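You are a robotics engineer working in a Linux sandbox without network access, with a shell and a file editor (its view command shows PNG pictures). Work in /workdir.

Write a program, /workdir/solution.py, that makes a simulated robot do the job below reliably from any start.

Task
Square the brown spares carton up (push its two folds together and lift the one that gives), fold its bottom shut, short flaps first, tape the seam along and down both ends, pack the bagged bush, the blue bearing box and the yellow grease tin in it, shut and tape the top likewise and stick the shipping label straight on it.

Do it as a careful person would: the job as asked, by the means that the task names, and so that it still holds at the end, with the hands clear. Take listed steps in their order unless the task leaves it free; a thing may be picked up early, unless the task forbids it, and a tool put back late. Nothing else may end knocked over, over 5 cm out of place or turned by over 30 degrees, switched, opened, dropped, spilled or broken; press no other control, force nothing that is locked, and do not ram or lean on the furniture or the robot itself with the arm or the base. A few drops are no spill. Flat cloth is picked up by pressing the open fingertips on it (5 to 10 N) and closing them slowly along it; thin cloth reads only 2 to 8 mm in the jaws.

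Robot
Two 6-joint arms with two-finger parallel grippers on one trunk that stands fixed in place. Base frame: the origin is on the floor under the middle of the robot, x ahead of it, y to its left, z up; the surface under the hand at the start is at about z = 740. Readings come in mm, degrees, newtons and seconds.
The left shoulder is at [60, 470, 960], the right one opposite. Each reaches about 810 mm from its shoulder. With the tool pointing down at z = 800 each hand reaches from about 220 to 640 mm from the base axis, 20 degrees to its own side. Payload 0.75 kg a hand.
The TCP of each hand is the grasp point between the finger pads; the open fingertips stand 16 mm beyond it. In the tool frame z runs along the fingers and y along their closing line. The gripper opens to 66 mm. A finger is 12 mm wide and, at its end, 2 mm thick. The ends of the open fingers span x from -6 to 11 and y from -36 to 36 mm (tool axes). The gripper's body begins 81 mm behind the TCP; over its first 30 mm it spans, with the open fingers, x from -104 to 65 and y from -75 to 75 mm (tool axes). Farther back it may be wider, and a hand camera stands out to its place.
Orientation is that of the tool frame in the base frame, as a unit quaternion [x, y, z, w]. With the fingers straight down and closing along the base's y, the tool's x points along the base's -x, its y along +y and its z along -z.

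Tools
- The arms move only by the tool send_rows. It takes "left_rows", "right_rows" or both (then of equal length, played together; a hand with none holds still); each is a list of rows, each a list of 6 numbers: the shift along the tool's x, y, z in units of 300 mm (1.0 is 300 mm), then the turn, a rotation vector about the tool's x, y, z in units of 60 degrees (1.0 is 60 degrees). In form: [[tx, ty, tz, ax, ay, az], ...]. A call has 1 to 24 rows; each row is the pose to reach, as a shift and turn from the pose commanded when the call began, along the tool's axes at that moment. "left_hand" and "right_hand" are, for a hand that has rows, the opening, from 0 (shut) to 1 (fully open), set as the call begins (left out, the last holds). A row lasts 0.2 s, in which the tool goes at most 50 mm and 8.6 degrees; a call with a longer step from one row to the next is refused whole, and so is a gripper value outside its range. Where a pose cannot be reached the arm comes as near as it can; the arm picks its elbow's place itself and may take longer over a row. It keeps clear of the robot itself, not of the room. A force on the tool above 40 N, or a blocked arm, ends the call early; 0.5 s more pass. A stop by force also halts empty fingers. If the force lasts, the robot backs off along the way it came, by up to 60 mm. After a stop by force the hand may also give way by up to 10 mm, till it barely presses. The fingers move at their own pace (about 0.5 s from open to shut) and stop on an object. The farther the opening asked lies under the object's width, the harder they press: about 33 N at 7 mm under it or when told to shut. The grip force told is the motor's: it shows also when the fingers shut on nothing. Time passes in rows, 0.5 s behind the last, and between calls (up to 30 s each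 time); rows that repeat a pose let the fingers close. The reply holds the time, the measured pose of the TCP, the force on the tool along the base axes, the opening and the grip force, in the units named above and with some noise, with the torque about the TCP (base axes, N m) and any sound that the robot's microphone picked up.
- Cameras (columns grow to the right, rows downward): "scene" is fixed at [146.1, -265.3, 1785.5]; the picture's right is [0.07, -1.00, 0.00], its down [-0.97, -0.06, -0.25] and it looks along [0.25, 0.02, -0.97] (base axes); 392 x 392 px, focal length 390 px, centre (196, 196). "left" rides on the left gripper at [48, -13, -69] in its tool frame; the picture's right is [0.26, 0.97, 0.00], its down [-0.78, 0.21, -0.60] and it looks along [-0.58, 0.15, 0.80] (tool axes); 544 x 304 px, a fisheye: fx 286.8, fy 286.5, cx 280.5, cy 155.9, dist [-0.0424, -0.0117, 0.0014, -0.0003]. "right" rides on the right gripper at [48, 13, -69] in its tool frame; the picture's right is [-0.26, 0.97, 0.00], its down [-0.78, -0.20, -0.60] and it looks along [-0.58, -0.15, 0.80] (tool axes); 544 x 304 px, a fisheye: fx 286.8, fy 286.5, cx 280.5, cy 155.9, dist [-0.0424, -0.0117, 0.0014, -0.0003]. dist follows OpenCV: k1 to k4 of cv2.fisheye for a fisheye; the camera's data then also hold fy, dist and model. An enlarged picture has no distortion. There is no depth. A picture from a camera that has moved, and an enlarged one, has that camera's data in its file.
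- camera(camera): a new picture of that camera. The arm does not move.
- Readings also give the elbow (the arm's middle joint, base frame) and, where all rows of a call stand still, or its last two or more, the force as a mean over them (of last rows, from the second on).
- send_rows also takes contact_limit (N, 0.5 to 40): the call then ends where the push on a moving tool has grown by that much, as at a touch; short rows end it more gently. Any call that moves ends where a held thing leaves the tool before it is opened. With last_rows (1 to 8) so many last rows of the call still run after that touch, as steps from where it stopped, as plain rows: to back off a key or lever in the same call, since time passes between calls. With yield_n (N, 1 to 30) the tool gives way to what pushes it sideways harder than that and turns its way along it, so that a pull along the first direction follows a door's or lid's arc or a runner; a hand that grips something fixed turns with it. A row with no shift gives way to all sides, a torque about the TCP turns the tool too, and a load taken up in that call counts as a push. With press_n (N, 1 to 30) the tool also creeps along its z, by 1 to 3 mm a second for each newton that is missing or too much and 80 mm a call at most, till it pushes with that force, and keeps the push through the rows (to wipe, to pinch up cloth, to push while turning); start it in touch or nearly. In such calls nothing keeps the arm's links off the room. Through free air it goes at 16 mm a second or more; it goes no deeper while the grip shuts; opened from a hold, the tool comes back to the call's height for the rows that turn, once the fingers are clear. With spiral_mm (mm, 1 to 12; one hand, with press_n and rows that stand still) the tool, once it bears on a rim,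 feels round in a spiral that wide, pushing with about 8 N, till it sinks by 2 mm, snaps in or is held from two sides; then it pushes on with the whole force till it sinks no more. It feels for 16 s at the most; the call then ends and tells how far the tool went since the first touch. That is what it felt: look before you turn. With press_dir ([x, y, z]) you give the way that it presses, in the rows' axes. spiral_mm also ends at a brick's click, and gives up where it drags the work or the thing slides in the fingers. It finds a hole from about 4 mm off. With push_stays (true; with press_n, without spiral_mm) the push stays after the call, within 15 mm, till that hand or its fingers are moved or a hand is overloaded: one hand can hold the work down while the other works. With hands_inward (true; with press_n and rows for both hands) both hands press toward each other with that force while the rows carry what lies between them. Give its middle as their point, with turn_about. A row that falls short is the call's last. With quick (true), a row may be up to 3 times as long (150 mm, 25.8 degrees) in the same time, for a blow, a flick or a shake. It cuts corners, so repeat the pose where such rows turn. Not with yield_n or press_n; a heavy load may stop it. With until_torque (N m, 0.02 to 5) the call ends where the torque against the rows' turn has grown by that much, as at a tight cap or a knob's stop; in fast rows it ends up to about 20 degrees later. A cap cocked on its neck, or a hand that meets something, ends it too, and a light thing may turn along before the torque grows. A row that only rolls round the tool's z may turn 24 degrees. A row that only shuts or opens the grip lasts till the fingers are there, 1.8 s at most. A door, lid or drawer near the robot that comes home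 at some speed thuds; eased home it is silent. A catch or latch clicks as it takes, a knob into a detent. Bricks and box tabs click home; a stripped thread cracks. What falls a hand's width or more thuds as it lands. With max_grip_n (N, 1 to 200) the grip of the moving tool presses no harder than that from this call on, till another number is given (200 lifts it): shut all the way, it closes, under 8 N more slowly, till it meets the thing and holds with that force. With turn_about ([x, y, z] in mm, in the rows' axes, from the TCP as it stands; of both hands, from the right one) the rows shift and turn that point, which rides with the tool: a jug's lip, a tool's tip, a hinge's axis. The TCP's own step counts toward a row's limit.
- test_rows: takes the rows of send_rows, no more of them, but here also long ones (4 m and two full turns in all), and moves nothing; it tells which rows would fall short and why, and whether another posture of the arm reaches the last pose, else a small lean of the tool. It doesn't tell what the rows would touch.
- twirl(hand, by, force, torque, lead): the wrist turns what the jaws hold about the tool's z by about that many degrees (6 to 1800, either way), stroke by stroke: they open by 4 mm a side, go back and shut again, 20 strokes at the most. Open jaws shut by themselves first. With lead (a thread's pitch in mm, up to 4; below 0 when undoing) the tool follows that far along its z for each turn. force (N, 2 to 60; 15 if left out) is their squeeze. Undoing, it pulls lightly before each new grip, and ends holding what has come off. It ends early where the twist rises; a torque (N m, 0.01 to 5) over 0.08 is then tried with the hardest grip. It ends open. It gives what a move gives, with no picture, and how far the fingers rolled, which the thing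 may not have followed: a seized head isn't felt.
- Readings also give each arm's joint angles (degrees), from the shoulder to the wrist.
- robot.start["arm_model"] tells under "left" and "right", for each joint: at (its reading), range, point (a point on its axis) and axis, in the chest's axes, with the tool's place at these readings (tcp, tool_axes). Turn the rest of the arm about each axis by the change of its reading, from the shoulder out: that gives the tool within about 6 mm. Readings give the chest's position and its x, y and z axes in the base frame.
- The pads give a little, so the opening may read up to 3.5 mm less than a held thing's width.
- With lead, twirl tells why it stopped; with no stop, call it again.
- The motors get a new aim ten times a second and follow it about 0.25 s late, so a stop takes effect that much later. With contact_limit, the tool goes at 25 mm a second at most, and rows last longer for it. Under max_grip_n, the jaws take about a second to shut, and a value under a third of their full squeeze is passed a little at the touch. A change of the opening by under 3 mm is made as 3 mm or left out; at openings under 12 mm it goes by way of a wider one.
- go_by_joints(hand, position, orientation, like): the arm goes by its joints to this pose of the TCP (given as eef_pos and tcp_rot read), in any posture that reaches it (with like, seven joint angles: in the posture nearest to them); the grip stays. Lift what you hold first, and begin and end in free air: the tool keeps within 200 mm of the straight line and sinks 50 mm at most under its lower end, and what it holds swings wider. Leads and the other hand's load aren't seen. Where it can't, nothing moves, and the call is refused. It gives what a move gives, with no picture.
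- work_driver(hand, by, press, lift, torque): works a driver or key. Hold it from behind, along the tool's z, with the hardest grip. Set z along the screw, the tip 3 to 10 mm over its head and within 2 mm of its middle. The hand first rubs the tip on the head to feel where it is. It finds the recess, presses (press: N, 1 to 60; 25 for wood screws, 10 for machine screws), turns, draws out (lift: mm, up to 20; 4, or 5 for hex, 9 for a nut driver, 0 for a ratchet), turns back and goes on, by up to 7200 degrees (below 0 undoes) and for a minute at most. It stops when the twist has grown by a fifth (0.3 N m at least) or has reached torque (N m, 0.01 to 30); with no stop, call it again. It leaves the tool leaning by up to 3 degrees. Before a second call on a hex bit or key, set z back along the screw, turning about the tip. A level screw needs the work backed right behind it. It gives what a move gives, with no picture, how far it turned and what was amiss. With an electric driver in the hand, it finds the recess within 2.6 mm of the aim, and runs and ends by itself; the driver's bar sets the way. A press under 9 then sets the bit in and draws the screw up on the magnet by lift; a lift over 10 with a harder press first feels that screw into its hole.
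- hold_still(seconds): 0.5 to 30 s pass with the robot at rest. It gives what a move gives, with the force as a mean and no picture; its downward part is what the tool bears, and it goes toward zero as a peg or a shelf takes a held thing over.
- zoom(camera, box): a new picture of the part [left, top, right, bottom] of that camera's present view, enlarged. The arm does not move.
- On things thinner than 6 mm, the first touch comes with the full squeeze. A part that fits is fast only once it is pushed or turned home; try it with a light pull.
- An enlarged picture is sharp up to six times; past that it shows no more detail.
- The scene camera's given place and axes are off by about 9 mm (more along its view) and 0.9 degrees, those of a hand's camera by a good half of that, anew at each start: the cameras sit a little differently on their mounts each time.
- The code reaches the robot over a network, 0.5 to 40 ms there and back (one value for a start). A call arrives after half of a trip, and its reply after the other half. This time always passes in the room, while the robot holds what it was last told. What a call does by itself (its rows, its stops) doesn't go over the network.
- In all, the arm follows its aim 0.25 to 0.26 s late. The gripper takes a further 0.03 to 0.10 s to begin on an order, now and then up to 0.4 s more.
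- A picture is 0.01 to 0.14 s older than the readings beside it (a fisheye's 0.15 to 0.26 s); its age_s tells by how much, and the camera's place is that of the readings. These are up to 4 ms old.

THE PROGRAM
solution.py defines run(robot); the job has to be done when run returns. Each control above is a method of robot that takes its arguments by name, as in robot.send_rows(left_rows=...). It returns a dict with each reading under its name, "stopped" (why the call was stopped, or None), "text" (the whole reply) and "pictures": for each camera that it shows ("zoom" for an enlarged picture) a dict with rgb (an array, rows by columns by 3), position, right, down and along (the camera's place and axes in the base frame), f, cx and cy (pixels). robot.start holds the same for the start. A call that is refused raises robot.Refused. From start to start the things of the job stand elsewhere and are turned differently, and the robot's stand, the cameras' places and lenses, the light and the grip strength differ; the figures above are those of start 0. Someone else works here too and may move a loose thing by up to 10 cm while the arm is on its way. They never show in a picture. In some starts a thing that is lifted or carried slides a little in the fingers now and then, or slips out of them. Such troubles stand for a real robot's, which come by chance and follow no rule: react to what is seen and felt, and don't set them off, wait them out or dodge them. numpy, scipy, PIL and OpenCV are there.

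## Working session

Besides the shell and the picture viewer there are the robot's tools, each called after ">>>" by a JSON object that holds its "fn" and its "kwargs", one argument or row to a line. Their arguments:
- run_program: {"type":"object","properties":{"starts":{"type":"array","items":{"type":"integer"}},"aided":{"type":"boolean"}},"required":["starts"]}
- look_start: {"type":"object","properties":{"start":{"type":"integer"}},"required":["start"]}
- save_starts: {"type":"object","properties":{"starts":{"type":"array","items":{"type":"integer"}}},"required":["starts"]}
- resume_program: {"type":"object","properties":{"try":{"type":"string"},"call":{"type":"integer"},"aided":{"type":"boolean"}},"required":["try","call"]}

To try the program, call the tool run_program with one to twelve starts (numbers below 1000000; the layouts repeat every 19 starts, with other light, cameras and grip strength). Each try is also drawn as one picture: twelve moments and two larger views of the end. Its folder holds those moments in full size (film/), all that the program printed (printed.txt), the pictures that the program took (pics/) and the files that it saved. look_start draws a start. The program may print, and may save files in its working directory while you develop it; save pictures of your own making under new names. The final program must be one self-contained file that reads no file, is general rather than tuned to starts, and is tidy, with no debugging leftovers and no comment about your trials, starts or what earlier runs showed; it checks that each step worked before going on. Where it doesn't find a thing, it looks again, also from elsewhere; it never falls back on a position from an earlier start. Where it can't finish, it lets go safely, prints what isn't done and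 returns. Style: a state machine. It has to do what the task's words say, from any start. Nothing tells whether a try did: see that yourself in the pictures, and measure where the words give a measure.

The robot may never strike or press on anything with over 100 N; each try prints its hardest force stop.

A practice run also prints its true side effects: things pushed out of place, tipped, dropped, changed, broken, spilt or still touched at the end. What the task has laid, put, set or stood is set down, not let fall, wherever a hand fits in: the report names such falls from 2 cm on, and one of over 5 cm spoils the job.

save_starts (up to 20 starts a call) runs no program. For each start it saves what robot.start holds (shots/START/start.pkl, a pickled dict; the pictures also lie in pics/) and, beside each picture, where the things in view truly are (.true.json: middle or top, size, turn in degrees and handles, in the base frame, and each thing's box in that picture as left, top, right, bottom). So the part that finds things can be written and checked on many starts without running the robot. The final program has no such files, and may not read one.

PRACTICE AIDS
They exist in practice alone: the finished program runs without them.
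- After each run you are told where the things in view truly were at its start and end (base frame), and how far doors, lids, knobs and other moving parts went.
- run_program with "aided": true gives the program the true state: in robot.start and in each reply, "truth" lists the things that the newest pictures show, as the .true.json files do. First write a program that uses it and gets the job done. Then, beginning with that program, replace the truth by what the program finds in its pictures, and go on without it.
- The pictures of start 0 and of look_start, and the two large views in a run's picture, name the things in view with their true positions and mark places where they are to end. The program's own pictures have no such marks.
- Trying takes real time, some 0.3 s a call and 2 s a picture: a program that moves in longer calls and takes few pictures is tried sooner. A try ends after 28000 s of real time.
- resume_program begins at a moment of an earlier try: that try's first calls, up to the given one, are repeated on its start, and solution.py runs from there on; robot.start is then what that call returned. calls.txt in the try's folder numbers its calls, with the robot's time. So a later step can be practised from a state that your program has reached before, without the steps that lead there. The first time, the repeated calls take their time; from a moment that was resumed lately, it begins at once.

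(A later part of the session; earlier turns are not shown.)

```bash
cd /workdir && cat dev/p7_act.py
```

```text
# ---------------------------------------------------------------- squaring the carton
# The flat carton's frame lies on the table under its front wall's middle. Its folds are at y = 120 and y = -290.

SIDE = {'left': 1, 'right': -1}
LEFT_FOLD, RIGHT_FOLD = LENGTH / 2, -LENGTH / 2 - WIDTH
FOLD_FINGER = V(-5.4, 0, 5)  # where the right hand's fingers meet their fold
ELBOW_ROOM = 14.0  # the least gap between a loose thing and the work
OVERBEND = 135.0  # the corner angle from which the carton springs back to square


def tips_at(point, along, closing):
    """The pose whose fingertips have their middle at the point."""
    return facing(point, along, closing) @ shift(-3, 0, -16)


def flat_frame(place):
    return level(*place[:2], TABLE, place[2])


def tube_block(place, angle):
    low, high = -LENGTH / 2 - WIDTH * max(cos(angle), 0), LENGTH / 2 - WIDTH * min(cos(angle), 0)
    height = WIDTH * sin(angle) + 2 * CARD
    return block(flat_frame(place) @ shift(0, (low + high) / 2, height / 2), 2 * OPEN_END, high - low + 2 * CARD, height)


def stop_at(flat, y, z, lean=24):
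    """The left fingertips as a stop for the left fold."""
    return flat @ shift(0, y, z) @ turn(x=-lean) @ turn(z=-90) @ DOWN @ shift(2, 0, -16)


def pusher_at(flat, y, z, lean=0):
    """The right fingers against the right fold."""
    return flat @ shift(0, y, z) @ turn(x=lean) @ turn(z=90) @ DOWN @ shift(*-FOLD_FINGER)


def pusher_on_arc(flat, angle):
    """The right fingers against the right fold of the carton that is open by this angle."""
    return pusher_at(flat, -LENGTH / 2 - WIDTH * cos(angle), WIDTH * sin(angle) + 2 * CARD,
                     np.interp(angle, [40, 80, 110, OVERBEND], [0, -25, -25, -30]))


def squaring_ways(flat, slide):
    """Each hand's way in outline, where the half open carton is slid this far to the right."""
    pushed, slid = flat @ shift(y=8), flat @ shift(y=8 - slide)
    return {'left': [stop_at(flat, LEFT_FOLD + 25, 140), stop_at(flat, LEFT_FOLD + 5, 12), stop_at(pushed, LEFT_FOLD, 8),
                     stop_at(slid, LEFT_FOLD, 8, 35), stop_at(slid, LEFT_FOLD, 11, 50), stop_at(slid, LEFT_FOLD + 70, 90, 50)],
            'right': [pusher_at(flat, RIGHT_FOLD - 25, 180), pusher_at(flat, RIGHT_FOLD - 12, 14), pusher_on_arc(pushed, 45),
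                      *(pusher_on_arc(slid, angle) for angle in (45, 80, 110, OVERBEND))]}


def squaring_sweep(place, slide):
    """Balls that fill the room which carton and hands take in the squaring."""
    flat, slid = flat_frame(place), flat_frame(place) @ shift(y=8 - slide)
    frames = [(flat, FLAT), (flat @ shift(y=8), 45), (slid, 45), (slid, 90), (slid, OVERBEND)]
    ways = squaring_ways(flat, slide)
    return np.vstack([carried(frame @ TUBES[angle][0], TUBES[angle][1]) for frame, angle in frames]
                     + [hand_hull(T, 36) for T in ways['left'][1:5] + ways['right'][1:2]])


TUBES = {angle: (shift(z=-TABLE) @ lying(0, 0, 0, angle), skin(panels(angle).reshape(4, 2, 3, 4, 3)[:, 1].reshape(-1, 4, 3), 45))
         for angle in (FLAT, 45, 90, OVERBEND)}


def drag_sweep(place, goal):
    pose, points = TUBES[FLAT]
    return np.vstack([carried(flat_frame(place + (goal - place) * t) @ pose, points) for t in (0.25, 0.5, 0.75, 1)])


def drag_room(place, blocks):
    """How near the flat carton may come to the blocks when it is dragged from this place."""
    return min(gap(drag_sweep(place, place), blocks), 15) - 5


def plan_squaring(rig, place, table, blocks, loose):
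    """Where the flat carton has to be dragged for the squaring, and how far it is then slid when half open.

    The loose things (each with a price and its blocks) can be moved out of the way."""
    blocks, pose, points = [TRUNK, *blocks], *TUBES[FLAT]
    least, options = drag_room(place, blocks), []
    for goal in [place] + [V(*goal) for goal in itertools.product(range(300, 441, 10), range(-265, -39, 10), {0, 10, place[2]})]:
        flat = flat_frame(goal)
        if (norm((apply(flat, Y * LEFT_FOLD) - SHOULDER['left'])[:2]) < 665 and inside(table, carried(flat @ pose, points)).min() > -25
                and gap(drag_sweep(place, goal), blocks) > least):
            effort = 40 * (goal is not place) + norm(goal[:2] - place[:2]) / 3 + 15 * (abs(goal[2] - place[2]) > 3) + abs(goal[2] - place[2])
            options += [(effort + slide / 4, goal, slide) for slide in range(0, 136, 5 if goal is place else 45)]
    best = np.inf, None
    for cost, goal, slide in sorted(options, key=lambda option: option[0]):
        if cost > best[0] - 28:
            break
        sweep, spare = squaring_sweep(goal, slide), 6 * (goal is not place)  # a drag misses its goal by a little
        room = gap(sweep, blocks) - spare
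        cost += 3 * max(0, 25 - room) + sum(price for price, parts in loose if gap(sweep, parts) - spare < ELBOW_ROOM)
        if room > 2 and cost < best[0] - 28:
            cost += sum(rate(rig.arm[hand], way, blocks, 36)[0] for hand, way in squaring_ways(flat_frame(goal), slide or spare).items()) / 2
            if cost < best[0]:
                best = cost, (goal, slide)
                note = round(room), round(cost)  # DEV
    expect(best[1], 'there is no room to square the carton')
    say('PLAN', place, '->', *best[1], 'room, cost', note)  # DEV
    return best[1]


def plan_drag(rig, place, goal, blocks):
    """Each hand's way and its first joints, to draw the flat carton to the goal; None if there are none.

    The right fingertips press on the carton; to turn it, the left ones help."""
    start, end = flat_frame(place), flat_frame(goal)
    options = {'right': [(0, -WIDTH / 2, lean, 0, flip) for lean in (0, 20) for flip in (1, -1)]}
    if abs(goal[2] - place[2]) > 3:
        options = {'left': itertools.product((0, -35, -70), (75, 50, 25), (30, 42, 54), (-65,), (1,)),
                   'right': [(0, -190, lean, 0, flip) for lean in (0, 20) for flip in (1, -1)]}

    def make(x, y, lean, toward, flip):
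        tips = shift(x, y) @ turn(z=toward) @ tips_at(Z * (12 + 5 * sin(lean)), V(sin(lean), 0, -cos(lean)), flip * Y)
        return [shift(z=z) @ frame @ tips for frame, z in ((start, 80), (start, 15), (start, 0), (end, 0), (end, 20), (end, 80))]

    best = {hand: best_of(rig.arm[hand], make, options[hand], blocks) for hand in options}
    say('CHOSE drag', goal, *[(round(min(c, 999)), o) for c, o, q in best.values()])  # DEV
    if all(q is not None for _, _, q in best.values()) and gap(drag_sweep(place, goal), blocks) > drag_room(place, blocks):
        return {hand: (make(*option), q) for hand, (_, option, q) in best.items()}
    return None


def drag_flat(rig, place, goal, blocks):
    """Draw the flat carton to the goal, or to a stop on the way there; returns where it should now lie."""
    halfway = (place + goal)[:2] / 2
    stops = goal, V(*halfway, goal[2]), V(*place[:2], goal[2]), V(*halfway, place[2])
    stop, plan = next(((stop, plan) for stop in stops if (plan := plan_drag(rig, place, stop, blocks))), (None, None))
    expect(plan, 'the arms find no clear way to drag the carton')
    ways = {hand: way for hand, (way, _) in plan.items()}
    for hand, (_, q) in plan.items():
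        travel(rig, hand, q, blocks)
    rig.move({hand: way[1] for hand, way in ways.items()}, grip=dict.fromkeys(ways, 66))
    rig.move({hand: way[2] for hand, way in ways.items()}, step=6)
    rig.stay(ways, push=dict.fromkeys(ways, -8 * Z))
    legs = {hand: (way[3] - way[2])[:3, 3] for hand, way in ways.items()}
    rig.move({hand: [way[3]] * 3 for hand, way in ways.items()}, step=8, swing=2,
             push={hand: 3 * leg / max(norm(leg), 4) - 8 * Z for hand, leg in legs.items()})
    rig.settle(ways, 3.5)
    show(rig, 'dragged', ways)  # DEV
    rig.stay(ways, 2, push=dict.fromkeys(ways, -6 * Z))
    rig.move({hand: way[4] for hand, way in ways.items()}, step=8, push=dict.fromkeys(ways, NO_PUSH))
    rig.move({hand: way[5] for hand, way in ways.items()})
    return stop


def pop_open(rig, flat):
    """Push the flat carton's folds together and lift the right one; returns its frame as the fingers felt it."""
    def corner(hand):
        return apply(inv(flat) @ rig.pose(hand), V(-2, 0, 16) if hand == 'left' else FOLD_FINGER)

    def together(force, down):
        return {hand: flat[:3, :3] @ V(0, -SIDE[hand] * force, -down[i]) for i, hand in enumerate(HANDS)}

    rig.move({'left': stop_at(flat, LEFT_FOLD + 5, 14), 'right': pusher_at(flat, RIGHT_FOLD - 12, 24)}, step=25, grip=dict.fromkeys(HANDS, 36))
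    rig.settle(HANDS)
    rig.move({'left': stop_at(flat, LEFT_FOLD + 5, 2), 'right': pusher_at(flat, RIGHT_FOLD - 12, 14)}, step=4)
    floor = min(corner('left')[2] - 1, 5)
    rig.move({'left': stop_at(flat, LEFT_FOLD + 5, floor), 'right': pusher_at(flat, RIGHT_FOLD + 13, 14)}, step=4, push={'left': -6 * Z})
    left, right = (corner(hand)[1] for hand in HANDS)
    say('   folds', corner('left'), corner('right'))  # DEV
    rig.move({'left': [stop_at(flat, left, floor)] * 4, 'right': pusher_at(flat, right, 14)}, push=together(8, (6, 0)))
    rig.move({'right': pusher_at(flat, right, 28)}, step=6)
    rig.stay(HANDS, 6, push=together(20, (7, 1)))
    say('   20N', corner('left'), corner('right'))  # DEV
    rig.move({'right': pusher_at(flat, right + 3, 74)}, step=6)
    for force in (24, 27, 30):
        say('   up', corner('left'), corner('right'))  # DEV
        if corner('left')[1] - corner('right')[1] < left - right - 13:
            return flat @ shift(y=right - RIGHT_FOLD)
        rig.stay(HANDS, 2, push=together(force, (6, force / 7)))
    raise Trouble('neither fold of the carton gives')


def square_carton(rig, place, angle, slide, blocks):
    """Open the carton that lies at this corner angle and bend it past square, so that it stays; returns its new place."""
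    flat = flat_frame(place)
    for hand, way in squaring_ways(flat, slide).items():
        travel(rig, hand, choose(rig.arm[hand], lambda: way, [()], blocks, 36)[1], blocks + [tube_block(place, angle)])

    def toward(force, down=0):
        return flat[:3, :3] @ V(0, force, -down)

    def arc(first, last):
        return [pusher_on_arc(flat, a) for a in np.linspace(first, last, int(abs(last - first) / 7) + 2)[1:]]

    if angle < 15:
        flat, angle = pop_open(rig, flat), 25
        rig.move({'left': [rig.aim('left')] * 2, 'right': pusher_on_arc(flat, angle)}, push={'left': toward(-5, 6), 'right': toward(5, 1)})
    else:
        low = shift(z=-20) @ pusher_on_arc(flat, angle)
        rig.move({'left': stop_at(flat, LEFT_FOLD + 8, 10), 'right': shift(*toward(-30)) @ low}, step=20, grip=dict.fromkeys(HANDS, 36))
        rig.move({'left': stop_at(flat, LEFT_FOLD, 6), 'right': low}, step=8)
    middle = max(angle, 45)
    rig.move({'left': stop_at(flat, LEFT_FOLD, 6), 'right': arc(angle, middle)}, step=15, push={'left': toward(-2), 'right': toward(2)})
    flat = flat @ shift(y=-slide)
    rig.move({'left': stop_at(flat, LEFT_FOLD, 8, 35), 'right': pusher_on_arc(flat, middle)}, step=12)
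    rig.move({'left': stop_at(flat, LEFT_FOLD, 11, 50), 'right': pusher_on_arc(flat, max(middle, 65))}, step=12, push={'left': toward(-3), 'right': toward(3)})
    rig.move({'right': arc(max(middle, 65), 98)}, step=15, push={'right': toward(3, 2)})
    rig.stay(['right'], push={'right': toward(3, 9)})
    show(rig, '98')  # DEV
    rig.move({'left': stop_at(flat, LEFT_FOLD + 70, 90, 50)}, step=20, push={'left': NO_PUSH})
    travel(rig, 'left', parked(rig.arm['left']), blocks + [tube_block(V(*flat[:2, 3], place[2]), 98)])
    show(rig, 'alone', ['right'])  # DEV
    rig.move({'right': arc(98, OVERBEND)}, step=15, push={'right': toward(1, 5)})
    show(rig, '135', ['right'])  # DEV
    rig.stay(['right'], 6, push={'right': toward(14, 24)})
    show(rig, 'pressed', ['right'])  # DEV
    rig.stay(['right'], push={'right': toward(1, 3)})
    rig.move({'right': arc(OVERBEND, 45)}, step=12, push={'right': NO_PUSH})
    return V(*flat[:2, 3], place[2])


# ---------------------------------------------------------------- handling the squared carton

# x, y and yaw of stances at which the left hand reaches the far flap and the right one the seam's left end; the best first
STANCES = [(355, -185, 29), (370, -185, 30), (350, -205, 27), (338, -195, 26), (385, -185, 31), (375, -165, 32), (365, -215, 31),
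           (335, -200, 23), (400, -180, 32), (322, -200, 23), (325, -215, 21)]
TURNING_JAWS = {'left': 0, 'right': 50}
TAG = {}  # DEV


def carton_block(stance, height):
    return block(stance @ shift(z=height / 2), 2 * BACK, 2 * END, height)


def carton_box(top, folds, tipped):
    """The lowest and the highest corner of the carton, from its walls' middle."""
    near, far, down, up = extents(top, folds, tipped)
    return V(-near, -END, -down), V(far, END, up)


def tipped_block(stance, *posture):
    low, high = carton_box(*posture)
    return block(stance @ shift(*(low + high) / 2 - low[2] * Z), *high - low)


def open_carton(stance, height):
    """The walls with their upright flaps, as obstacles."""
    middle = stance @ shift(z=height / 2)
    return [block(middle @ shift(*side * V(x, y)), *size, height) for side in (1, -1)
            for x, y, size in (((WIDTH + CARD) / 2, 0, (CARD, LENGTH)), (0, (LENGTH + CARD) / 2, (WIDTH, CARD)))]


def work_room(stance):
    """Balls that fill the room which the work at the standing carton takes on the table."""
    return np.pad(grid(stance @ shift(z=20), 2 * BACK + 30, 2 * END + 110, 20).reshape(-1, 3), ((0, 0), (0, 1)))


def plan_stance(rig, table, blocks):
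    """Where the carton should stand, so that it has room and the hands can turn it."""
    best = np.inf, None
    for rank, (x, y, yaw) in enumerate(STANCES):
        stance = level(x, y, TABLE, yaw)
        points = grid(stance @ shift(z=50), 2 * BACK, 2 * END, 11).reshape(-1, 3)
        cost = (3 * rank + 3 * max(0, 30 - gap(points, [TRUNK, *blocks])) + 3 * max(0, 15 - gap(work_room(stance), blocks))
                + 1.5 * max(0, 10 - inside(table, points).min()))
        for start, posture in ((level(x - 15, y - 50), (TALL, OPEN, -90)), (stance, (LOW, OPEN, -180))):
            if cost < best[0]:
                cost += sum(entry[0] - 25 for entry in plan_turn(rig, start, stance, posture, blocks).values()) / 2
        if cost < best[0]:
            best = cost, stance
    expect(best[1] is not None, 'there is no room to stand the carton up')
    say('STANCE plan', best[1][:2, 3], round(heading(best[1])), round(best[0]))  # DEV
    return best[1]


def turning_frames(start, end, posture, blocks):
    """Poses of the carton's middle on its way to stand upright at the end, lifted clear of the table, the trunk and the blocks."""
    points, angle = skin(box_faces(*carton_box(*posture))), -posture[2]
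    shares, swing = np.linspace(0, 1, max(abs(angle) // 15, 3) + 1), wrap(heading(end) - heading(start))
    choices = sorted(itertools.product(range(0, 49, 12), [0], range(20, 101, 10)), key=lambda by: by[0] + by[2] / 2)
    frames, lifts = [], []
    for t in shares:
        T = level(*start[:2, 3] * (1 - t) + end[:2, 3] * t, 0, heading(start) + swing * t) @ turn(y=angle * t)
        T[2, 3] = TABLE - carried(T, points)[:, 2].min()
        frames.append(T)
        lifts.append(next((by for least in (18, 8, 0) for by in choices if gap(carried(shift(*by) @ T, points), [TRUNK, *blocks]) > least), choices[0]))
    lifts = np.maximum(ndimage.maximum_filter1d(lifts, 3, 0) - 10, np.maximum(lifts, np.outer(20 + 10 * sin(180 * shares), Z)))
    return frames[:1] + [shift(*by) @ T for by, T in zip(lifts, frames)] + frames[-1:], np.r_[0, shares, 1]


def plan_turn(rig, start, end, posture, blocks):
    """For each hand the cost, the way and its first joints, to set the carton (by its top, folds and tipping) upright at the end.

    The right hand's two fingertips turn it about its length; the left hand's shut fingers roll along as its bearing."""
    angle, swing = -posture[2], wrap(heading(end) - heading(start))
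    frames, shares = turning_frames(start, end, posture, blocks)
    spot = {0: (0, 20), 180: (0, -30)}.get(angle, (-20 * sin(angle) * (posture[0] == LOW), 30))  # x and z of the hands on the end walls

    def whole(hand, way):
        before, after = (shift(*frames[i][:3, 1] * SIDE[hand] * 25) @ way[i] for i in (0, -1))
        return [shift(z=70) @ before, before] + way + [after, shift(z=70) @ after]

    def bearing_way(lean, aside, roll):
        hand = turn(z=heading(start) + swing / 2 + aside) @ facing((0, 0, -2), V(0, -cos(lean), -sin(lean)), X)
        return whole('left', [shift(*apply(T, V(spot[0], END + 3 * sin(lean), spot[1]))) @ hand @ turn(z=roll - angle * t) @ shift(-3, 0, -16)
                              for T, t in zip(frames, shares)])

    def turning_way(roll, first, last, flip):
        leans = first + (last - first) * shares
        return whole('right', [T @ tips_at(V(spot[0], -END - 5 * abs(sin(lean)), spot[1]),
                                           Y * cos(lean) - V(sin(roll), 0, cos(roll)) * sin(lean), flip * V(cos(roll), 0, -sin(roll)))
                               for T, lean in zip(frames, leans)])

    if angle > 135:
        turnings = [(roll, first, -last, flip) for roll in (0, -15, 15) for first, last in ((15, 25), (25, 30), (28, 36)) for flip in (1, -1)]
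    else:
        turnings = [(roll - angle / 2, lean, lean, flip) for roll in (15, 0, -15, -28) for lean in (15, 23, 30) for flip in (1, -1)]
    plan = {}
    for hand, make, options in (('left', bearing_way, itertools.product((22, 30), (0, -15), range(0, 360, 45))), ('right', turning_way, turnings)):
        cost, option, q = best_of(rig.arm[hand], make, options, blocks, TURNING_JAWS[hand])
        plan[hand] = cost, make(*option), q
        TAG[hand] = option  # DEV
    return plan


def turn_carton(rig, start, end, posture, blocks):
    """Squeeze the carton by its end walls, turn it as planned and set it down."""
    plan = plan_turn(rig, start, end, posture, blocks)
    expect(all(q is not None for _, _, q in plan.values()), 'the arms find no clear way to turn the carton')
    say('CHOSE turn', *[(round(c), TAG[h], q.round()) for h, (c, w, q) in plan.items()])  # DEV
    ways = {hand: way for hand, (_, way, _) in plan.items()}
    rig.grip(TURNING_JAWS, 2)
    for hand in HANDS:
        travel(rig, hand, plan[hand][2], blocks + [tipped_block(start, *posture)])

    def squeeze(stance, force):
        return {hand: -SIDE[hand] * force * stance[:3, 1] for hand in HANDS}

    rig.move({hand: ways[hand][1] for hand in HANDS})
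    rig.move({hand: ways[hand][2] for hand in HANDS}, step=8)
    rig.stay(HANDS, 4, push=squeeze(start, 14))
    show(rig, 'squeeze')  # DEV
    span = sum(SIDE[hand] * (rig.pose(hand) - rig.aim(hand))[:3, 3] @ start[:3, 1] for hand in HANDS)
    expect(abs(span) < 16, 'the hands do not feel the carton between them')
    rig.move({hand: ways[hand][3:-3] for hand in HANDS}, step=16, swing=4.5, push=squeeze(end, 14))
    show(rig, 'turned')  # DEV
    rig.move({hand: shift(z=-2) @ ways[hand][-3] for hand in HANDS}, step=6)
    rig.stay(HANDS, 2, push=squeeze(end, 0))
    rig.move({hand: ways[hand][-2:] for hand in HANDS}, step=20)


# ---------------------------------------------------------------- the flaps
# top is the height of the carton's upper face once its flaps are shut.

def short_flap(side, top, fold, radius):
    """A point on a short flap's outer face, and the way into that face."""
    normal = V(0, side * cos(fold), sin(fold))
    return V(0, side * (LENGTH / 2 - radius * sin(fold)), top - 2 * CARD + radius * cos(fold)) + CARD * normal, -normal


def upright_flaps(stance, top):
    return [block(stance @ shift(side * (WIDTH + CARD) / 2, 0, top - CARD + FLAP / 2), CARD, LENGTH - 6, FLAP) for side in (1, -1)]


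def fold_short_flaps(rig, stance, top, blocks):
    """Lay both short flaps over at once, so that their pushes cancel."""
    ways = {}
    rig.grip(dict.fromkeys(HANDS, 30), 2)
    for hand, side in SIDE.items():
        def make(lean, flip):
            points = [short_flap(side, top, fold, 70 - fold / 20)[0] + V(0, side * 5 * cos(fold), 5 * sin(lean) * sin(fold))
                      for fold in (-15, 10, 30, 50, 70, 90)]
            way = [stance @ tips_at(point, V(0, -side * sin(lean), -cos(lean)), flip * side * X) for point in points]
            return [shift(z=50) @ way[0]] + way + way[-2:1:-1] + [shift(*stance[:3, 1] * side * 30 + Z * 70) @ way[2]]

        option, q = choose(rig.arm[hand], make, [(30, 1), (40, 1), (50, 1), (15, -1), (25, -1), (35, -1)], blocks, 30)
        ways[hand] = make(*option)
        travel(rig, hand, q, blocks + [carton_block(stance, top + FLAP)])

    def push(fold, force):
        return {hand: force * stance[:3, :3] @ short_flap(side, top, fold, 0)[1] for hand, side in SIDE.items()}

    rig.move({hand: ways[hand][1] for hand in HANDS})
    rig.move({hand: ways[hand][2] for hand in HANDS}, step=12, push=push(10, 3))
    rig.move({hand: ways[hand][3:7] for hand in HANDS}, step=13, push=push(90, 4.5))
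    show(rig, 'shorts')  # DEV
    rig.move({hand: ways[hand][7:] for hand in HANDS}, step=30, push=push(0, 0))


def crease_short_flap(rig, stance, top, side, blocks):
    """Pinch a short flap against its wall with the right hand, so that it springs back only to level."""
    def pose(inner, opening, flip):
        return stance @ tips_at(V(0, inner[1] + side * (opening / 2 + 1), inner[2]), -Z, flip * Y)

    def make(flip):
        points = [short_flap(side, top, fold, 54)[0] for fold in (35, 50, 70, 90)]
        way = [pose(point, 66, flip) for point in [points[0] + 35 * Z] + points[1:]]
        way += [pose(V(0, side * (END + room - opening - 1), top - 2 * CARD - depth), opening, flip)
                for opening, room, depth in ((66, 4, 15), (48, 3, 26), (30, 1, 28), (11, 0, 28))]
        return way + [way[-2], shift(z=140) @ way[-2]]

    option, q = choose(rig.arm['right'], make, [(1,), (-1,)], blocks)
    way = make(*option)
    travel(rig, 'right', q, blocks + [carton_block(stance, top + 33)] + upright_flaps(stance, top))
    rig.grip({'right': 66}, 2)
    rig.move({'right': way[1:5]}, step=10, push={'right': -5 * Z})
    show(rig, 'down', ['right'])  # DEV
    for T, opening, force in zip(way[5:8], (48, 30, 0), (5, 2, 0)):
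        with suppress(Trouble):  # a flap that gives in the jaws counts as a lost load
            rig.move({'right': T}, step=6, grip={'right': opening}, push={'right': -force * Z})
    if rig.width('right') > 12:
        rig.grip({'right': 0})
    show(rig, 'pinch', ['right'])  # DEV
    pinched = rig.width('right')
    rig.move({'right': way[8:]}, step=20, grip={'right': 40})
    expect(4.5 < pinched < 13, 'the short flap was not pinched to its wall')


def fold_long_flaps(rig, stance, top, blocks):
    """Lay both long flaps over at once, so that their pushes cancel; the left hand ends holding both down."""
    hinge = V(WIDTH / 2 + 8, top + 3)  # about which the fingertips swing

    def radius(fold):
        return np.interp(fold, [0, 35, 90], [68, 64, 72])

    def pose(hand, lean, x, y, z):
        return stance @ tips_at(V(x, y, z), V(0, -SIDE[hand] * sin(lean), -cos(lean)), SIDE[hand] * X)

    def on_flap(hand, lean, fold):
        x, z = hinge + radius(fold) * V(-sin(fold), cos(fold))
        return pose(hand, lean, SIDE[hand] * x, 30 - SIDE[hand] * 20, z)

    def handover(lean):
        return [on_flap('left', lean, fold) for fold in (70, 50, 30)] + [
            pose('left', lean, x, y, top + z) for x, y, z in ((50, 70, 95), (14, 85, 80), (14, 85, 30), (0, 85, 3))]

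    def make(hand, lean):
        way = [on_flap(hand, lean, fold) for fold in (-16, 10, 30, 50, 70, 90)]
        return [shift(*stance[:3, 1] * SIDE[hand] * 20 + 55 * Z) @ way[0]] + way + (handover(lean) if hand == 'left' else [])

    def reached(hand):
        """The flap's angle; less where the fingertips have slid toward its hinge."""
        x, _, z = apply(inv(stance) @ rig.pose(hand), V(3, 0, 16))
        arm = V(z - hinge[1], hinge[0] - SIDE[hand] * x)
        return bearing(arm) - 1.2 * max(0, radius(bearing(arm)) - 12 - norm(arm))

    leans, joints = choose_both(rig, make, {'left': (43, 48, 55), 'right': (48, 55)}, blocks)
    rig.grip(dict.fromkeys(HANDS, 0), 2)
    for hand in HANDS:
        travel(rig, hand, joints[hand], blocks + [carton_block(stance, top + FLAP)])
    rig.move({hand: on_flap(hand, leans[hand], -16) for hand in HANDS})
    fold, extra = -5, dict.fromkeys(HANDS, 0.0)  # the inward force that each soft arm needs besides, to keep up
    for _ in range(16):
        goal = min(fold + 15, 90)
        force = 4.5 + goal / 30
        rig.move({hand: [on_flap(hand, leans[hand], goal)] * 2 for hand in HANDS}, step=10, push={
            hand: stance[:3, :3] @ V(-side * (force * cos(goal) + extra[hand]), 0, -force * sin(goal) - 3 * cos(goal)) for hand, side in SIDE.items()})
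        fold = min(map(reached, HANDS))
        say('   long %.0f -> %.0f %.0f' % (goal, *map(reached, HANDS)), 'extra', V(*extra.values()), *[apply(inv(stance) @ rig.pose(h), V(3, 0, 16)) - top * Z for h in HANDS])  # DEV
        if goal == 90 and fold > 85:
            break
        for hand, side in SIDE.items():
            extra[hand] = np.clip(extra[hand] + side * (rig.pose(hand) - rig.aim(hand))[:3, 3] @ stance[:3, 0] / 10, -3, 6)
    expect(fold > 85, 'a long flap does not go down')
    show(rig, 'longs')  # DEV
    way = handover(leans['left'])
    rig.move({'left': way[:5]}, step=25, push={'left': NO_PUSH})
    rig.move({'left': way[4:5] * 2 + way[5:6]}, step=12, grip={'left': 66}, push={'left': -1.5 * stance[:3, 0]})
    rig.move({'left': way[6]}, step=8, push={'left': -4 * Z})
    rig.stay(['left'], push={'left': -12 * Z})
    rig.move({'right': shift(*stance[:3, :3] @ V(-50, -50, 80)) @ rig.aim('right')}, push={'right': NO_PUSH})
    show(rig, 'hold')  # DEV
    x, _, z = (inv(stance) @ (rig.pose('left') - rig.aim('left')))[:3, 3]
    expect(abs(x) < 20 and abs(z) < 9, 'the long flaps do not lie flat')
```

```bash
cd /workdir && cat dev/p6_find.py dev/p4_plan.py
```

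```text
# ---------------------------------------------------------------- finding things
# A stance is a pose on the table under the standing carton's middle: x across the seam, y along it to the left.
# The pose of a thing to pack lies under its middle, the label's in its middle with x away from the robot.
# The gun's lies in its roll's middle: x runs to the roller's end, z is up while it lies on the table.

BOX, TIN, BUSH = 'blue bearing box', 'yellow grease tin', 'bagged bush'
ITEMS = {BUSH: (42, 40), BOX: (52, 22), TIN: (50, 30)}  # width, height
FLOOR = 2 * CARD
# their places in the carton: clear of the short flaps' sweep, and turned so that the hand has the most room between the walls
BERTHS = {BUSH: level(-28, 31, FLOOR, 127.5), BOX: level(30, 0, FLOOR, 315), TIN: level(-28, -36, FLOOR, 232.5)}
LABEL, FEEDER_HEIGHT = V(114, 76), 75.0
GUN_LEVEL = TABLE + 29
GUN_HUB, GUN_ROLL = drum_faces(35.8, 23.4, 24.2), drum_faces(53.1, -24, 24.6)
GUN_RED = np.vstack([GUN_HUB, box_faces((-189, -37.5, -14), (-61.3, -16.5, 13.5))])  # hub and handle
ROOM = shift(450, -250, 0), 760, 1400  # where the table may be: middle, length, width


def share_in(values, inner, outer, step):
    """For each place of a grid, the mean of the values in a ring round it."""
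    reach = int(outer / step)
    distance = np.hypot(*np.mgrid[-reach:reach + 1, -reach:reach + 1]) * step
    ring = (distance >= inner) & (distance <= outer)
    return cv2.filter2D(values, -1, ring / ring.sum(), borderType=cv2.BORDER_CONSTANT)


def find_table(views):
    """The table's outline, from the mat that these pictures show."""
    points = grid(shift(z=TABLE) @ ROOM[0], *ROOM[1:], 8)
    mat = opened(np.any([view.at(points, 'mat') > 0.5 for view in views], axis=0))
    mat &= patches(grown(mat, 7))[0]
    return cv2.convexHull(points[mat][:, :2].astype(np.float32))[:, 0].astype(float)


def inside(outline, points):
    """How far each point lies inside a convex outline."""
    along = np.roll(outline, -1, 0) - outline
    inward = np.c_[-along[:, 1], along[:, 0]] / norm(along, axis=1, keepdims=True)
    return (np.asarray(points)[..., :2] @ inward.T - (outline * inward).sum(1)).min(-1)


def find_leaflet(view, label):
    """The foot of the white leaflet behind the carton, as points from right to left."""
    points = grid(level(700, -300), 440, 800, 5)
    white = opened(view.at(points, 'white', 'pale') > 0.5, 5) & (norm(view.project(points) - view.project(label[:3, 3]), axis=2) > 36)
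    large = np.any([part for part in patches(white) if part.sum() > 500] + [white & False], axis=0)
    strips = [points[large & (np.abs(points[..., 1] - y) < 30)] for y in range(-660, 60, 60)]
    return [V(strip[:, 0].min(), y) for strip, y in zip(strips, range(-660, 60, 60)) if len(strip)]


def leaflet_blocks(foot):
    """The leaflet that leans back from this foot line, as an obstacle."""
    if len(foot) < 2:
        return []
    foot = np.array(foot)
    front = foot[foot[:, 0] < foot[:, 0].min() + 45]
    yaw = np.clip(-bearing([1, np.polyfit(front[:, 1], front[:, 0], 1)[0]]), -15, 15) if len(front) > 3 else 0
    frame = level(front[:, 0].mean(), front[:, 1].mean(), TABLE, yaw)
    return [block(frame @ turn(y=20) @ shift(40, 0, 140), 100, max(np.ptp(front[:, 1]) + 100, 520), 300)]


def spot_item(view, name, points, allowed):
    """The place in a grid (3 mm apart) that looks most like the thing; None if none does."""
    def share(inner, outer, *colours):
        return share_in(view.at(points, *colours), inner, outer, 3)

    sight = points.mean((0, 1)) - view.pose[:3, 3]
    radius, slant = ITEMS[name][0] / 2, min(ITEMS[name][1] / 2 * norm(sight[:2]) / abs(sight[2]), 30)
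    ring = radius + 9 + 0.7 * slant, radius + 20 + 0.7 * slant
    if name == BUSH:
        like = (share(0, radius, 'pale') > 0.3) & (share(0, 45, 'blue', 'yellow') < 0.02) & (share(*ring, 'pale') < 0.2)
    else:
        like = share(0, radius, 'blue' if name == BOX else 'yellow') > 0.15
    score = share(0, radius, 'bright', 'blue') * (like & allowed & (share(*ring, 'mat') > (0.5 if name == BUSH else 0.25)))
    best = points.reshape(-1, 3)[score.argmax()]
    near = (score > score.max() - 0.1) & (norm(points - best, axis=2) < radius + 2 * slant)
    return points[near].mean(0) if score.max() > 0.45 else None


def find_item(view, name, table, near=None):
    width, height = ITEMS[name]
    area = (shift(z=TABLE) @ ROOM[0], *ROOM[1:]) if near is None else (level(*near[:2, 3]), 330, 330)
    points = grid(shift(z=height / 2) @ area[0], *area[1:], 3)
    spot = spot_item(view, name, points, inside(table, points) > 15)
    if spot is None:
        return None
    half, rays = width / 2, view.outline(['bright', 'blue'], ['mat'], 3000)
    towards = apply(inv(view.pose), spot)
    rays = rays[norm(np.cross(rays, towards), axis=1) < half + 22][:150]
    shape = box_faces((-half, -half, 0), (half, half, height)) if name == BOX else drum_faces(half, 0, height)
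    if len(rays) < 20:
        return level(*spot[:2])
    fits = []
    for yaw in (0, 30, 60) if name == BOX else (0,):
        change, _, share = robust_fit(lambda v: view.misses(rays, level(*spot[:2] + v[:2], TABLE, yaw + v[2]), shape) - v[3],
                                      (6, 6, 20 if name == BOX else 0.01, 1))
        fits.append((share, level(*spot[:2] + change[:2], TABLE, yaw + change[2])))
    share, pose = max(fits, key=lambda fit: fit[0])
    return pose if share > 0.35 else level(*spot[:2])


def find_packed(view, name, stance):
    """The thing's pose in the open carton; None if it is not seen there."""
    points = grid(stance @ shift(z=FLOOR + 0.75 * ITEMS[name][1]), WIDTH, LENGTH, 3)
    own, blue = (share_in(view.at(points, colour), 0, 21, 3) for colour in ({BUSH: 'pale', BOX: 'blue', TIN: 'yellow'}[name], 'blue'))
    score = own * (blue < 0.01) - 0.3 if name == BUSH else own
    best = points.reshape(-1, 3)[score.argmax()]
    spot = points[(score > score.max() - 0.1) & (norm(points - best, axis=2) < 30)].mean(0)
    return level(*spot[:2], TABLE + FLOOR, heading(stance @ BERTHS[name])) if score.max() > 0.2 else None


def spot_red(view, table):
    """The middle of what is red on the table, as the tape gun is; None if nothing is."""
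    points = grid(shift(z=GUN_LEVEL + 15) @ ROOM[0], *ROOM[1:], 6)
    parts = [points[part] for part in patches(opened((view.at(points, 'red') > 0.5) & (inside(table, points) > 0), 2)) if part.sum() > 20]
    return np.vstack([part for part in parts if norm(part.mean(0) - parts[0].mean(0)) < 200]).mean(0) if parts else None


def find_gun(view, table):
    points = grid(shift(z=GUN_LEVEL + 25) @ ROOM[0], *ROOM[1:], 4)
    score = share_in(view.at(points, 'red'), 0, 34, 4) * (inside(table, points) > 0)
    score *= share_in(view.at(points, 'tape', 'yellow', 'card'), 39, 51, 4) > 0.25
    if score.max() < 0.5:
        return None
    hub = points.reshape(-1, 3)[score.argmax(), :2]
    handle = grid(shift(-120, -27, 5), 110, 16, 4)
    share, yaw = max((view.at(apply(level(*hub, GUN_LEVEL, yaw), handle), 'red').mean(), yaw) for yaw in range(-180, 180, 3))
    if share < 0.4:
        return None
    rays = view.outline(['red'], ['mat', 'tape', 'yellow'], 200)
    change, _, share = robust_fit(lambda v: view.misses(rays, level(*hub + v[:2], GUN_LEVEL, yaw + v[2]), GUN_RED) - v[3], (8, 8, 5, 0.7))
    return level(*hub + change[:2], GUN_LEVEL, yaw + change[2]) if share > 0.4 else None


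def gun_in_hand(view, tool, grip):
    """The hand's pose on the gun, from the hub and the roll that its camera shows; None if they are not near."""
    parts = []
    for rays, shape in ((view.outline(['red'], most=3000), GUN_HUB), (view.outline(['tape', 'card'], ['mat', 'pale'], 3000), GUN_ROLL)):
        parts.append((rays[np.abs(view.misses(rays, tool @ inv(grip), shape)) < 50][:100], shape))
    if len(parts[0][0]) < 50:
        return None
    change, _, share = robust_fit(lambda v: np.concatenate([view.misses(rays, tool @ small(v) @ inv(grip), shape) for rays, shape in parts]),
                                  (4, 1.5, 3, 1, 8, 1.5), 30)
    return grip @ inv(small(change)) if share > 0.4 else None


def find_label(view, frame, length, width):
    """The label, where it lies in the xy plane of the frame."""
    for step in (3, 1):
        points = grid(np.eye(4), length, width, step)
        white = ndimage.binary_fill_holes(opened(grown(view.at(apply(frame, points), 'white') > 0.4, 3), 1))
        found = [rectangle(points[part]) for part in patches(opened(white, 24 // step))]
        found = [(middle, yaw + 90 * (size[0] < size[1])) for middle, size, yaw in found
                 if np.abs(np.sort(size)[::-1] - 2 * step - LABEL).max() < 6 + 3 * step]
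        if not found:
            return None
        frame, length, width = frame @ level(*found[0][0], 0, wrap(found[0][1], 180)), 160, 120
    return frame


def find_tube(view, place, angles):
    """x, y, yaw and corner angle of the carton that lies near this place; None if it is not seen."""
    rays, fits = view.card_outline(), []
    for angle in angles:
        guess = V(*place[:3], angle)
        change, _, share = robust_fit(lambda v: view.misses(rays, lying(*guess + v), panels(angle + v[3])), (25, 25, 6, 15), 30)
        fits.append((share, guess + change))
    share, found = max(fits, key=lambda fit: fit[0])
    return found if share > 0.55 and len(rays) > 100 else None


def extents(top, folds, tipped):
    """How far the carton reaches from its walls' middle toward the robot, away from it, down and up, if it is tipped so about its length."""
    below, above = top - SHUT_END, OPEN_END if min(folds) < 80 else SHUT_END
    return {0: (BACK, BACK, below, above), -90: (above, below, BACK, BACK), 90: (below, above, BACK, BACK), -180: (BACK, BACK, above, below)}[tipped]


def find_stance(view, guess, top, folds):
    """The stance of the carton near the guess whose upper flaps have about these folds, and how far it is tipped; None if it is not seen."""
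    lower = OPEN if top == TALL else (90,) * 4
    rays, loose = view.card_outline(), np.where(np.less(folds, 45), 6, 0.01)

    def fit(start, tipped):
        seat = shift(z=extents(top, folds, tipped)[2]) @ turn(y=tipped) @ turn(z=90)
        change, _, share = robust_fit(lambda v: view.misses(rays, start @ level(*v[:2], 0, v[2]) @ seat, panels(90 + v[3], folds + v[4:], lower)),
                                      (25, 25, 10, 3, *loose), 30)
        return share - 0.07 * (tipped != 0), start @ level(*change[:2], 0, change[2]), tipped

    if len(rays) < 100:
        return None
    fits = [fit(guess, 0)]
    if fits[0][0] < 0.7:
        fits += [fit(guess @ level(70 * cos(a), 70 * sin(a), 0, yaw), 0) for a in range(0, 360, 60) for yaw in (-15, 15)]
    if fits[0][0] < 0.92:
        fits += [fit(guess @ shift(x), tipped) for tipped in (-90, -180, 90) for x in (0, -50, 50)]
    share, stance, tipped = max(fits, key=lambda entry: entry[0])
    say('   STANCE', stance[:2, 3], round(heading(stance), 1), 'share %.2f' % share, len(rays), 'TIPPED %d' % tipped if tipped else '')  # DEV
    return (stance, tipped) if share > (0.7 if tipped else 0.5) else None


def taped(view, frame, length):
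    """The share of a line along the frame's x axis that is yellower than the card beside it."""
    yellow = view.sample(np.log(view.image[..., 0] / view.image[..., 2]), grid(frame, length, 120, 4))
    return np.mean(np.median(yellow[:, 12:19], axis=1) - np.median(np.c_[yellow[:, :5], yellow[:, -5:]], axis=1) > 0.17)


# ---------------------------------------------------------------- keeping clear of things

HULL = V(*[(x, y, -96, 14) for x in (7, -7) for y in (63, -63)], [0, 28, -97, 23], [0, -28, -97, 23], [0, 0, -135, 32], [0, 0, -168, 33], [0, 0, -200, 38],
         [-70, 0, -135, 24], [-40, 0, -135, 20], [48, 0, -75, 20],
         *[(-92, y, z, 13) for y in (10, -10) for z in (-117, -153)])  # the hand as balls: x, y, z, radius
PARK = {'left': shift(280, 470, 1050) @ DOWN, 'right': shift(170, -720, 1050) @ DOWN}


def block(pose, *size):
    """An obstacle about this pose: a box by its three sizes, or a drum by its width and height."""
    return inv(pose), V(*size) / 2


TABLE_TOP, TRUNK = block(shift(400, 0, TABLE - 500), 3000, 3000, 1000), block(shift(-72, 0, 800), 500, 1210, 64)


def gap(balls, blocks):
    """Least distance between the balls (x, y, z and maybe a radius) and the blocks."""
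    least = np.inf
    for frame, half in blocks:
        p = np.abs(apply(frame, balls[:, :3]))
        p = (p if len(half) == 3 else np.c_[norm(p[:, :2], axis=1), p[:, 2]]) - half
        least = min(least, (norm(np.maximum(p, 0), axis=1) + np.minimum(p.max(1), 0) - balls[:, 3:].sum(1)).min())
    return least


def apart(some, others):
    return (norm(some[:, None, :3] - others[:, :3], axis=2) - some[:, None, 3] - others[:, 3]).min()


def carried(pose, balls):
    return np.c_[apply(pose, balls[:, :3]), balls[:, 3:]]


def skin(quads, step=30):
    """Points all over the quads, as balls of no size."""
    rows = [np.linspace(a + (d - a) * t, b + (c - b) * t, int(norm(b - a) / step) + 2)
            for a, b, c, d in quads for t in np.linspace(0, 1, int(norm(d - a) / step) + 2)]
    return np.pad(np.vstack(rows), ((0, 0), (0, 1)))


def hand_hull(tool, opening=66):
    """Balls that fill the hand; the last four are its fingertips."""
    fingers = [(2, side * (opening / 2 + radius * 0.6), z, radius)
               for z, radius in ((-58, 19), (-32, 14), (-10, 9), (8, 6)) for side in (1, -1)]
    return carried(tool, np.vstack([HULL, fingers]))


def hull(arm, q, opening):
    """Balls that fill the load, the forearm and the hand at these joint readings."""
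    _, elbow, fore, _, tool = links(arm.hand, q + arm.offset)
    forearm = np.c_[np.linspace(elbow[:3, 3], fore[:3, 3], 6), np.full(6, 38)]
    return np.vstack([carried(tool, arm.load), forearm, hand_hull(tool, opening)]) + np.r_[arm.base, 0]


def dense(way, step=35, swing=10):
    out = [way[0]]
    for A, B in zip(way, way[1:]):
        leg = local(A, B)
        count = int(max(norm(leg[:3]) / step, norm(leg[3:]) / swing)) + 1
        out += [A @ small(leg * j / count) for j in range(1, count + 1)]
    return out


def rate(arm, way, blocks, opening=66, start=None):
    """How awkward the way is in the arm's best posture for it, and the joints at its start."""
    way, best = dense(way), (np.inf, None)
    for first in [q - arm.offset for q in inverse(arm.hand, shift(*-arm.base) @ way[0])] if start is None else [start]:
        path = [first]
        for T in way:
            path.append(arm.solve(T, path[-1], 4))
            if path[-1] is None:
                break
        else:
            path = np.array(path[1:])
            balls = np.array([hull(arm, q, opening) for q in path])
            room = min(gap(balls.reshape(-1, 4), [TRUNK, *blocks]), gap(balls[:, len(arm.load):-4].reshape(-1, 4), [TABLE_TOP]))
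            jolt = np.abs(np.diff(path, axis=0)).max(initial=0)
            cost = (2 * jolt + 2 * max(0, 25 - np.abs(path[:, 4]).min()) + max(0, 20 - min(map(margin, path)))
                    + 2 * max(0, 32 - path[:, 2].min()) + 0.05 * np.abs(path[:, 3:]).mean(0).sum() + 4 * max(0, 20 - room))
            if room > 0 and jolt < 60 and cost < best[0]:
                best = cost, path[0]
    return best


def best_of(arm, make, options, blocks, opening=66, dislike=lambda *option: 0):
    """Of the ways make(*option), the least awkward: its cost, its option and the joints at its start."""
    rated = [(rate(arm, make(*option), blocks, opening), option) for option in options]
    return min(((cost + dislike(*option), option, q) for (cost, q), option in rated), key=lambda entry: entry[0])


def choose(arm, make, *terms):
    cost, option, q = best_of(arm, make, *terms)
    expect(q is not None, f'the {arm.hand} arm finds no clear way to do it')
    say('CHOSE', arm.hand, make.__qualname__.replace('.<locals>', ''), V(*option), round(cost), q.round())  # DEV
    return option, q


def choose_both(rig, make, options, blocks):
    """The options of the least awkward ways make(hand, option) on which the shut hands keep apart; the joints at their starts."""
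    rated = [[(*rate(rig.arm[hand], make(hand, option), blocks, 0), option) for option in options[hand]] for hand in HANDS]
    best = np.inf, None
    for left, right in itertools.product(*rated):
        ways = make('left', left[2]), make('right', right[2])
        room = min(apart(hand_hull(A, 0), hand_hull(B, 0)) for A, B in itertools.zip_longest(*ways, fillvalue=ways[1][-1]))
        cost = left[0] + right[0] + 3 * max(0, 20 - room)
        if room > 3 and cost < best[0]:
            best = cost, (left, right)
    expect(best[1], 'the arms find no clear way to do it')
    say('CHOSE both', round(best[0]), *[(round(e[0]), e[2], e[1].round()) for e in best[1]])  # DEV
    return ({hand: entry[i] for hand, entry in zip(HANDS, best[1])} for i in (2, 1))


def parked(arm):
    return arm.solve(PARK[arm.hand], V(0, 0, 90, 0, 90, 0))


def travel(rig, hand, q, blocks):
    """Go through free air to the joint readings q, by way of higher places where needed."""
    arm, other = rig.arm[hand], rig.arm[HANDS[hand == 'left']]
    other = hull(other, other.read, rig.width(other.hand))

    def room(a, b):
        balls = np.vstack([hull(arm, a + (b - a) * t, rig.width(hand))
                           for t in np.linspace(0, 1, int(np.abs(b - a).max() / 8) + 3)[1:-1]])
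        return min(gap(balls, [TABLE_TOP, TRUNK, *blocks]), apart(balls, other))

    def raised(p, by):
        return V(p[0], max(p[1] - by, -60), *p[2:])

    here, park = arm.goal, parked(arm)
    if np.abs(q - here).max() < 1:
        return
    routes = [[q]] + [[raised(p, by), q] for by in (15, 30) for p in (here, q)]
    routes += [[raised(here, by), raised(q, by), q] for by in (15, 30, 45)] + [[park, q], [raised(here, 30), park, raised(q, 30), q]]
    best = None
    for route in routes:
        least = min(room(a, b) for a, b in zip([here] + route, route))
        if best is None or least > best[0] + 3:
            best = least, route
        if least > 20:
            break
    if best[0] < 15: say('TRAVEL', hand, 'room', round(best[0]), len(best[1]))  # DEV
    expect(best[0] > 0, f'the {hand} arm finds no clear way there')
    for p in best[1]:
        rig.jump(hand, p)


def withdraw(rig, hand, by=70):
    """Take the hand off whatever it touches."""
    here = rig.aim(hand)
    for T in (shift(z=by) @ here @ shift(z=-20), shift(z=by / 2) @ here @ shift(z=-by / 2), here @ shift(z=-by)):
        with suppress(Trouble):
            return rig.move({hand: T}, step=15, push={hand: NO_PUSH})


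def aimed(hand, T, target, distance):
    """The pose T, shifted so that the hand's camera has the target in clear view at this distance."""
    return shift(*target - apply(T, LENS[hand][:3, 3] + SIGHT[hand] * distance)) @ T


def look_from(rig, hand, target, directions, distance, blocks):
    """A picture of the target from the hand's camera, along one of the directions."""
    def make(roll, *direction):
        return [aimed(hand, facing((0, 0, 0), direction, V(cos(roll), sin(roll), 0)) @ inv(facing((0, 0, 0), SIGHT[hand], Y)), target, distance)]

    _, q = choose(rig.arm[hand], make, [(roll, *d) for roll in range(0, 360, 30) for d in directions], blocks)
    travel(rig, hand, q, blocks)
    rig.grip({hand: 66}, 2)
    return rig.see(hand)
```

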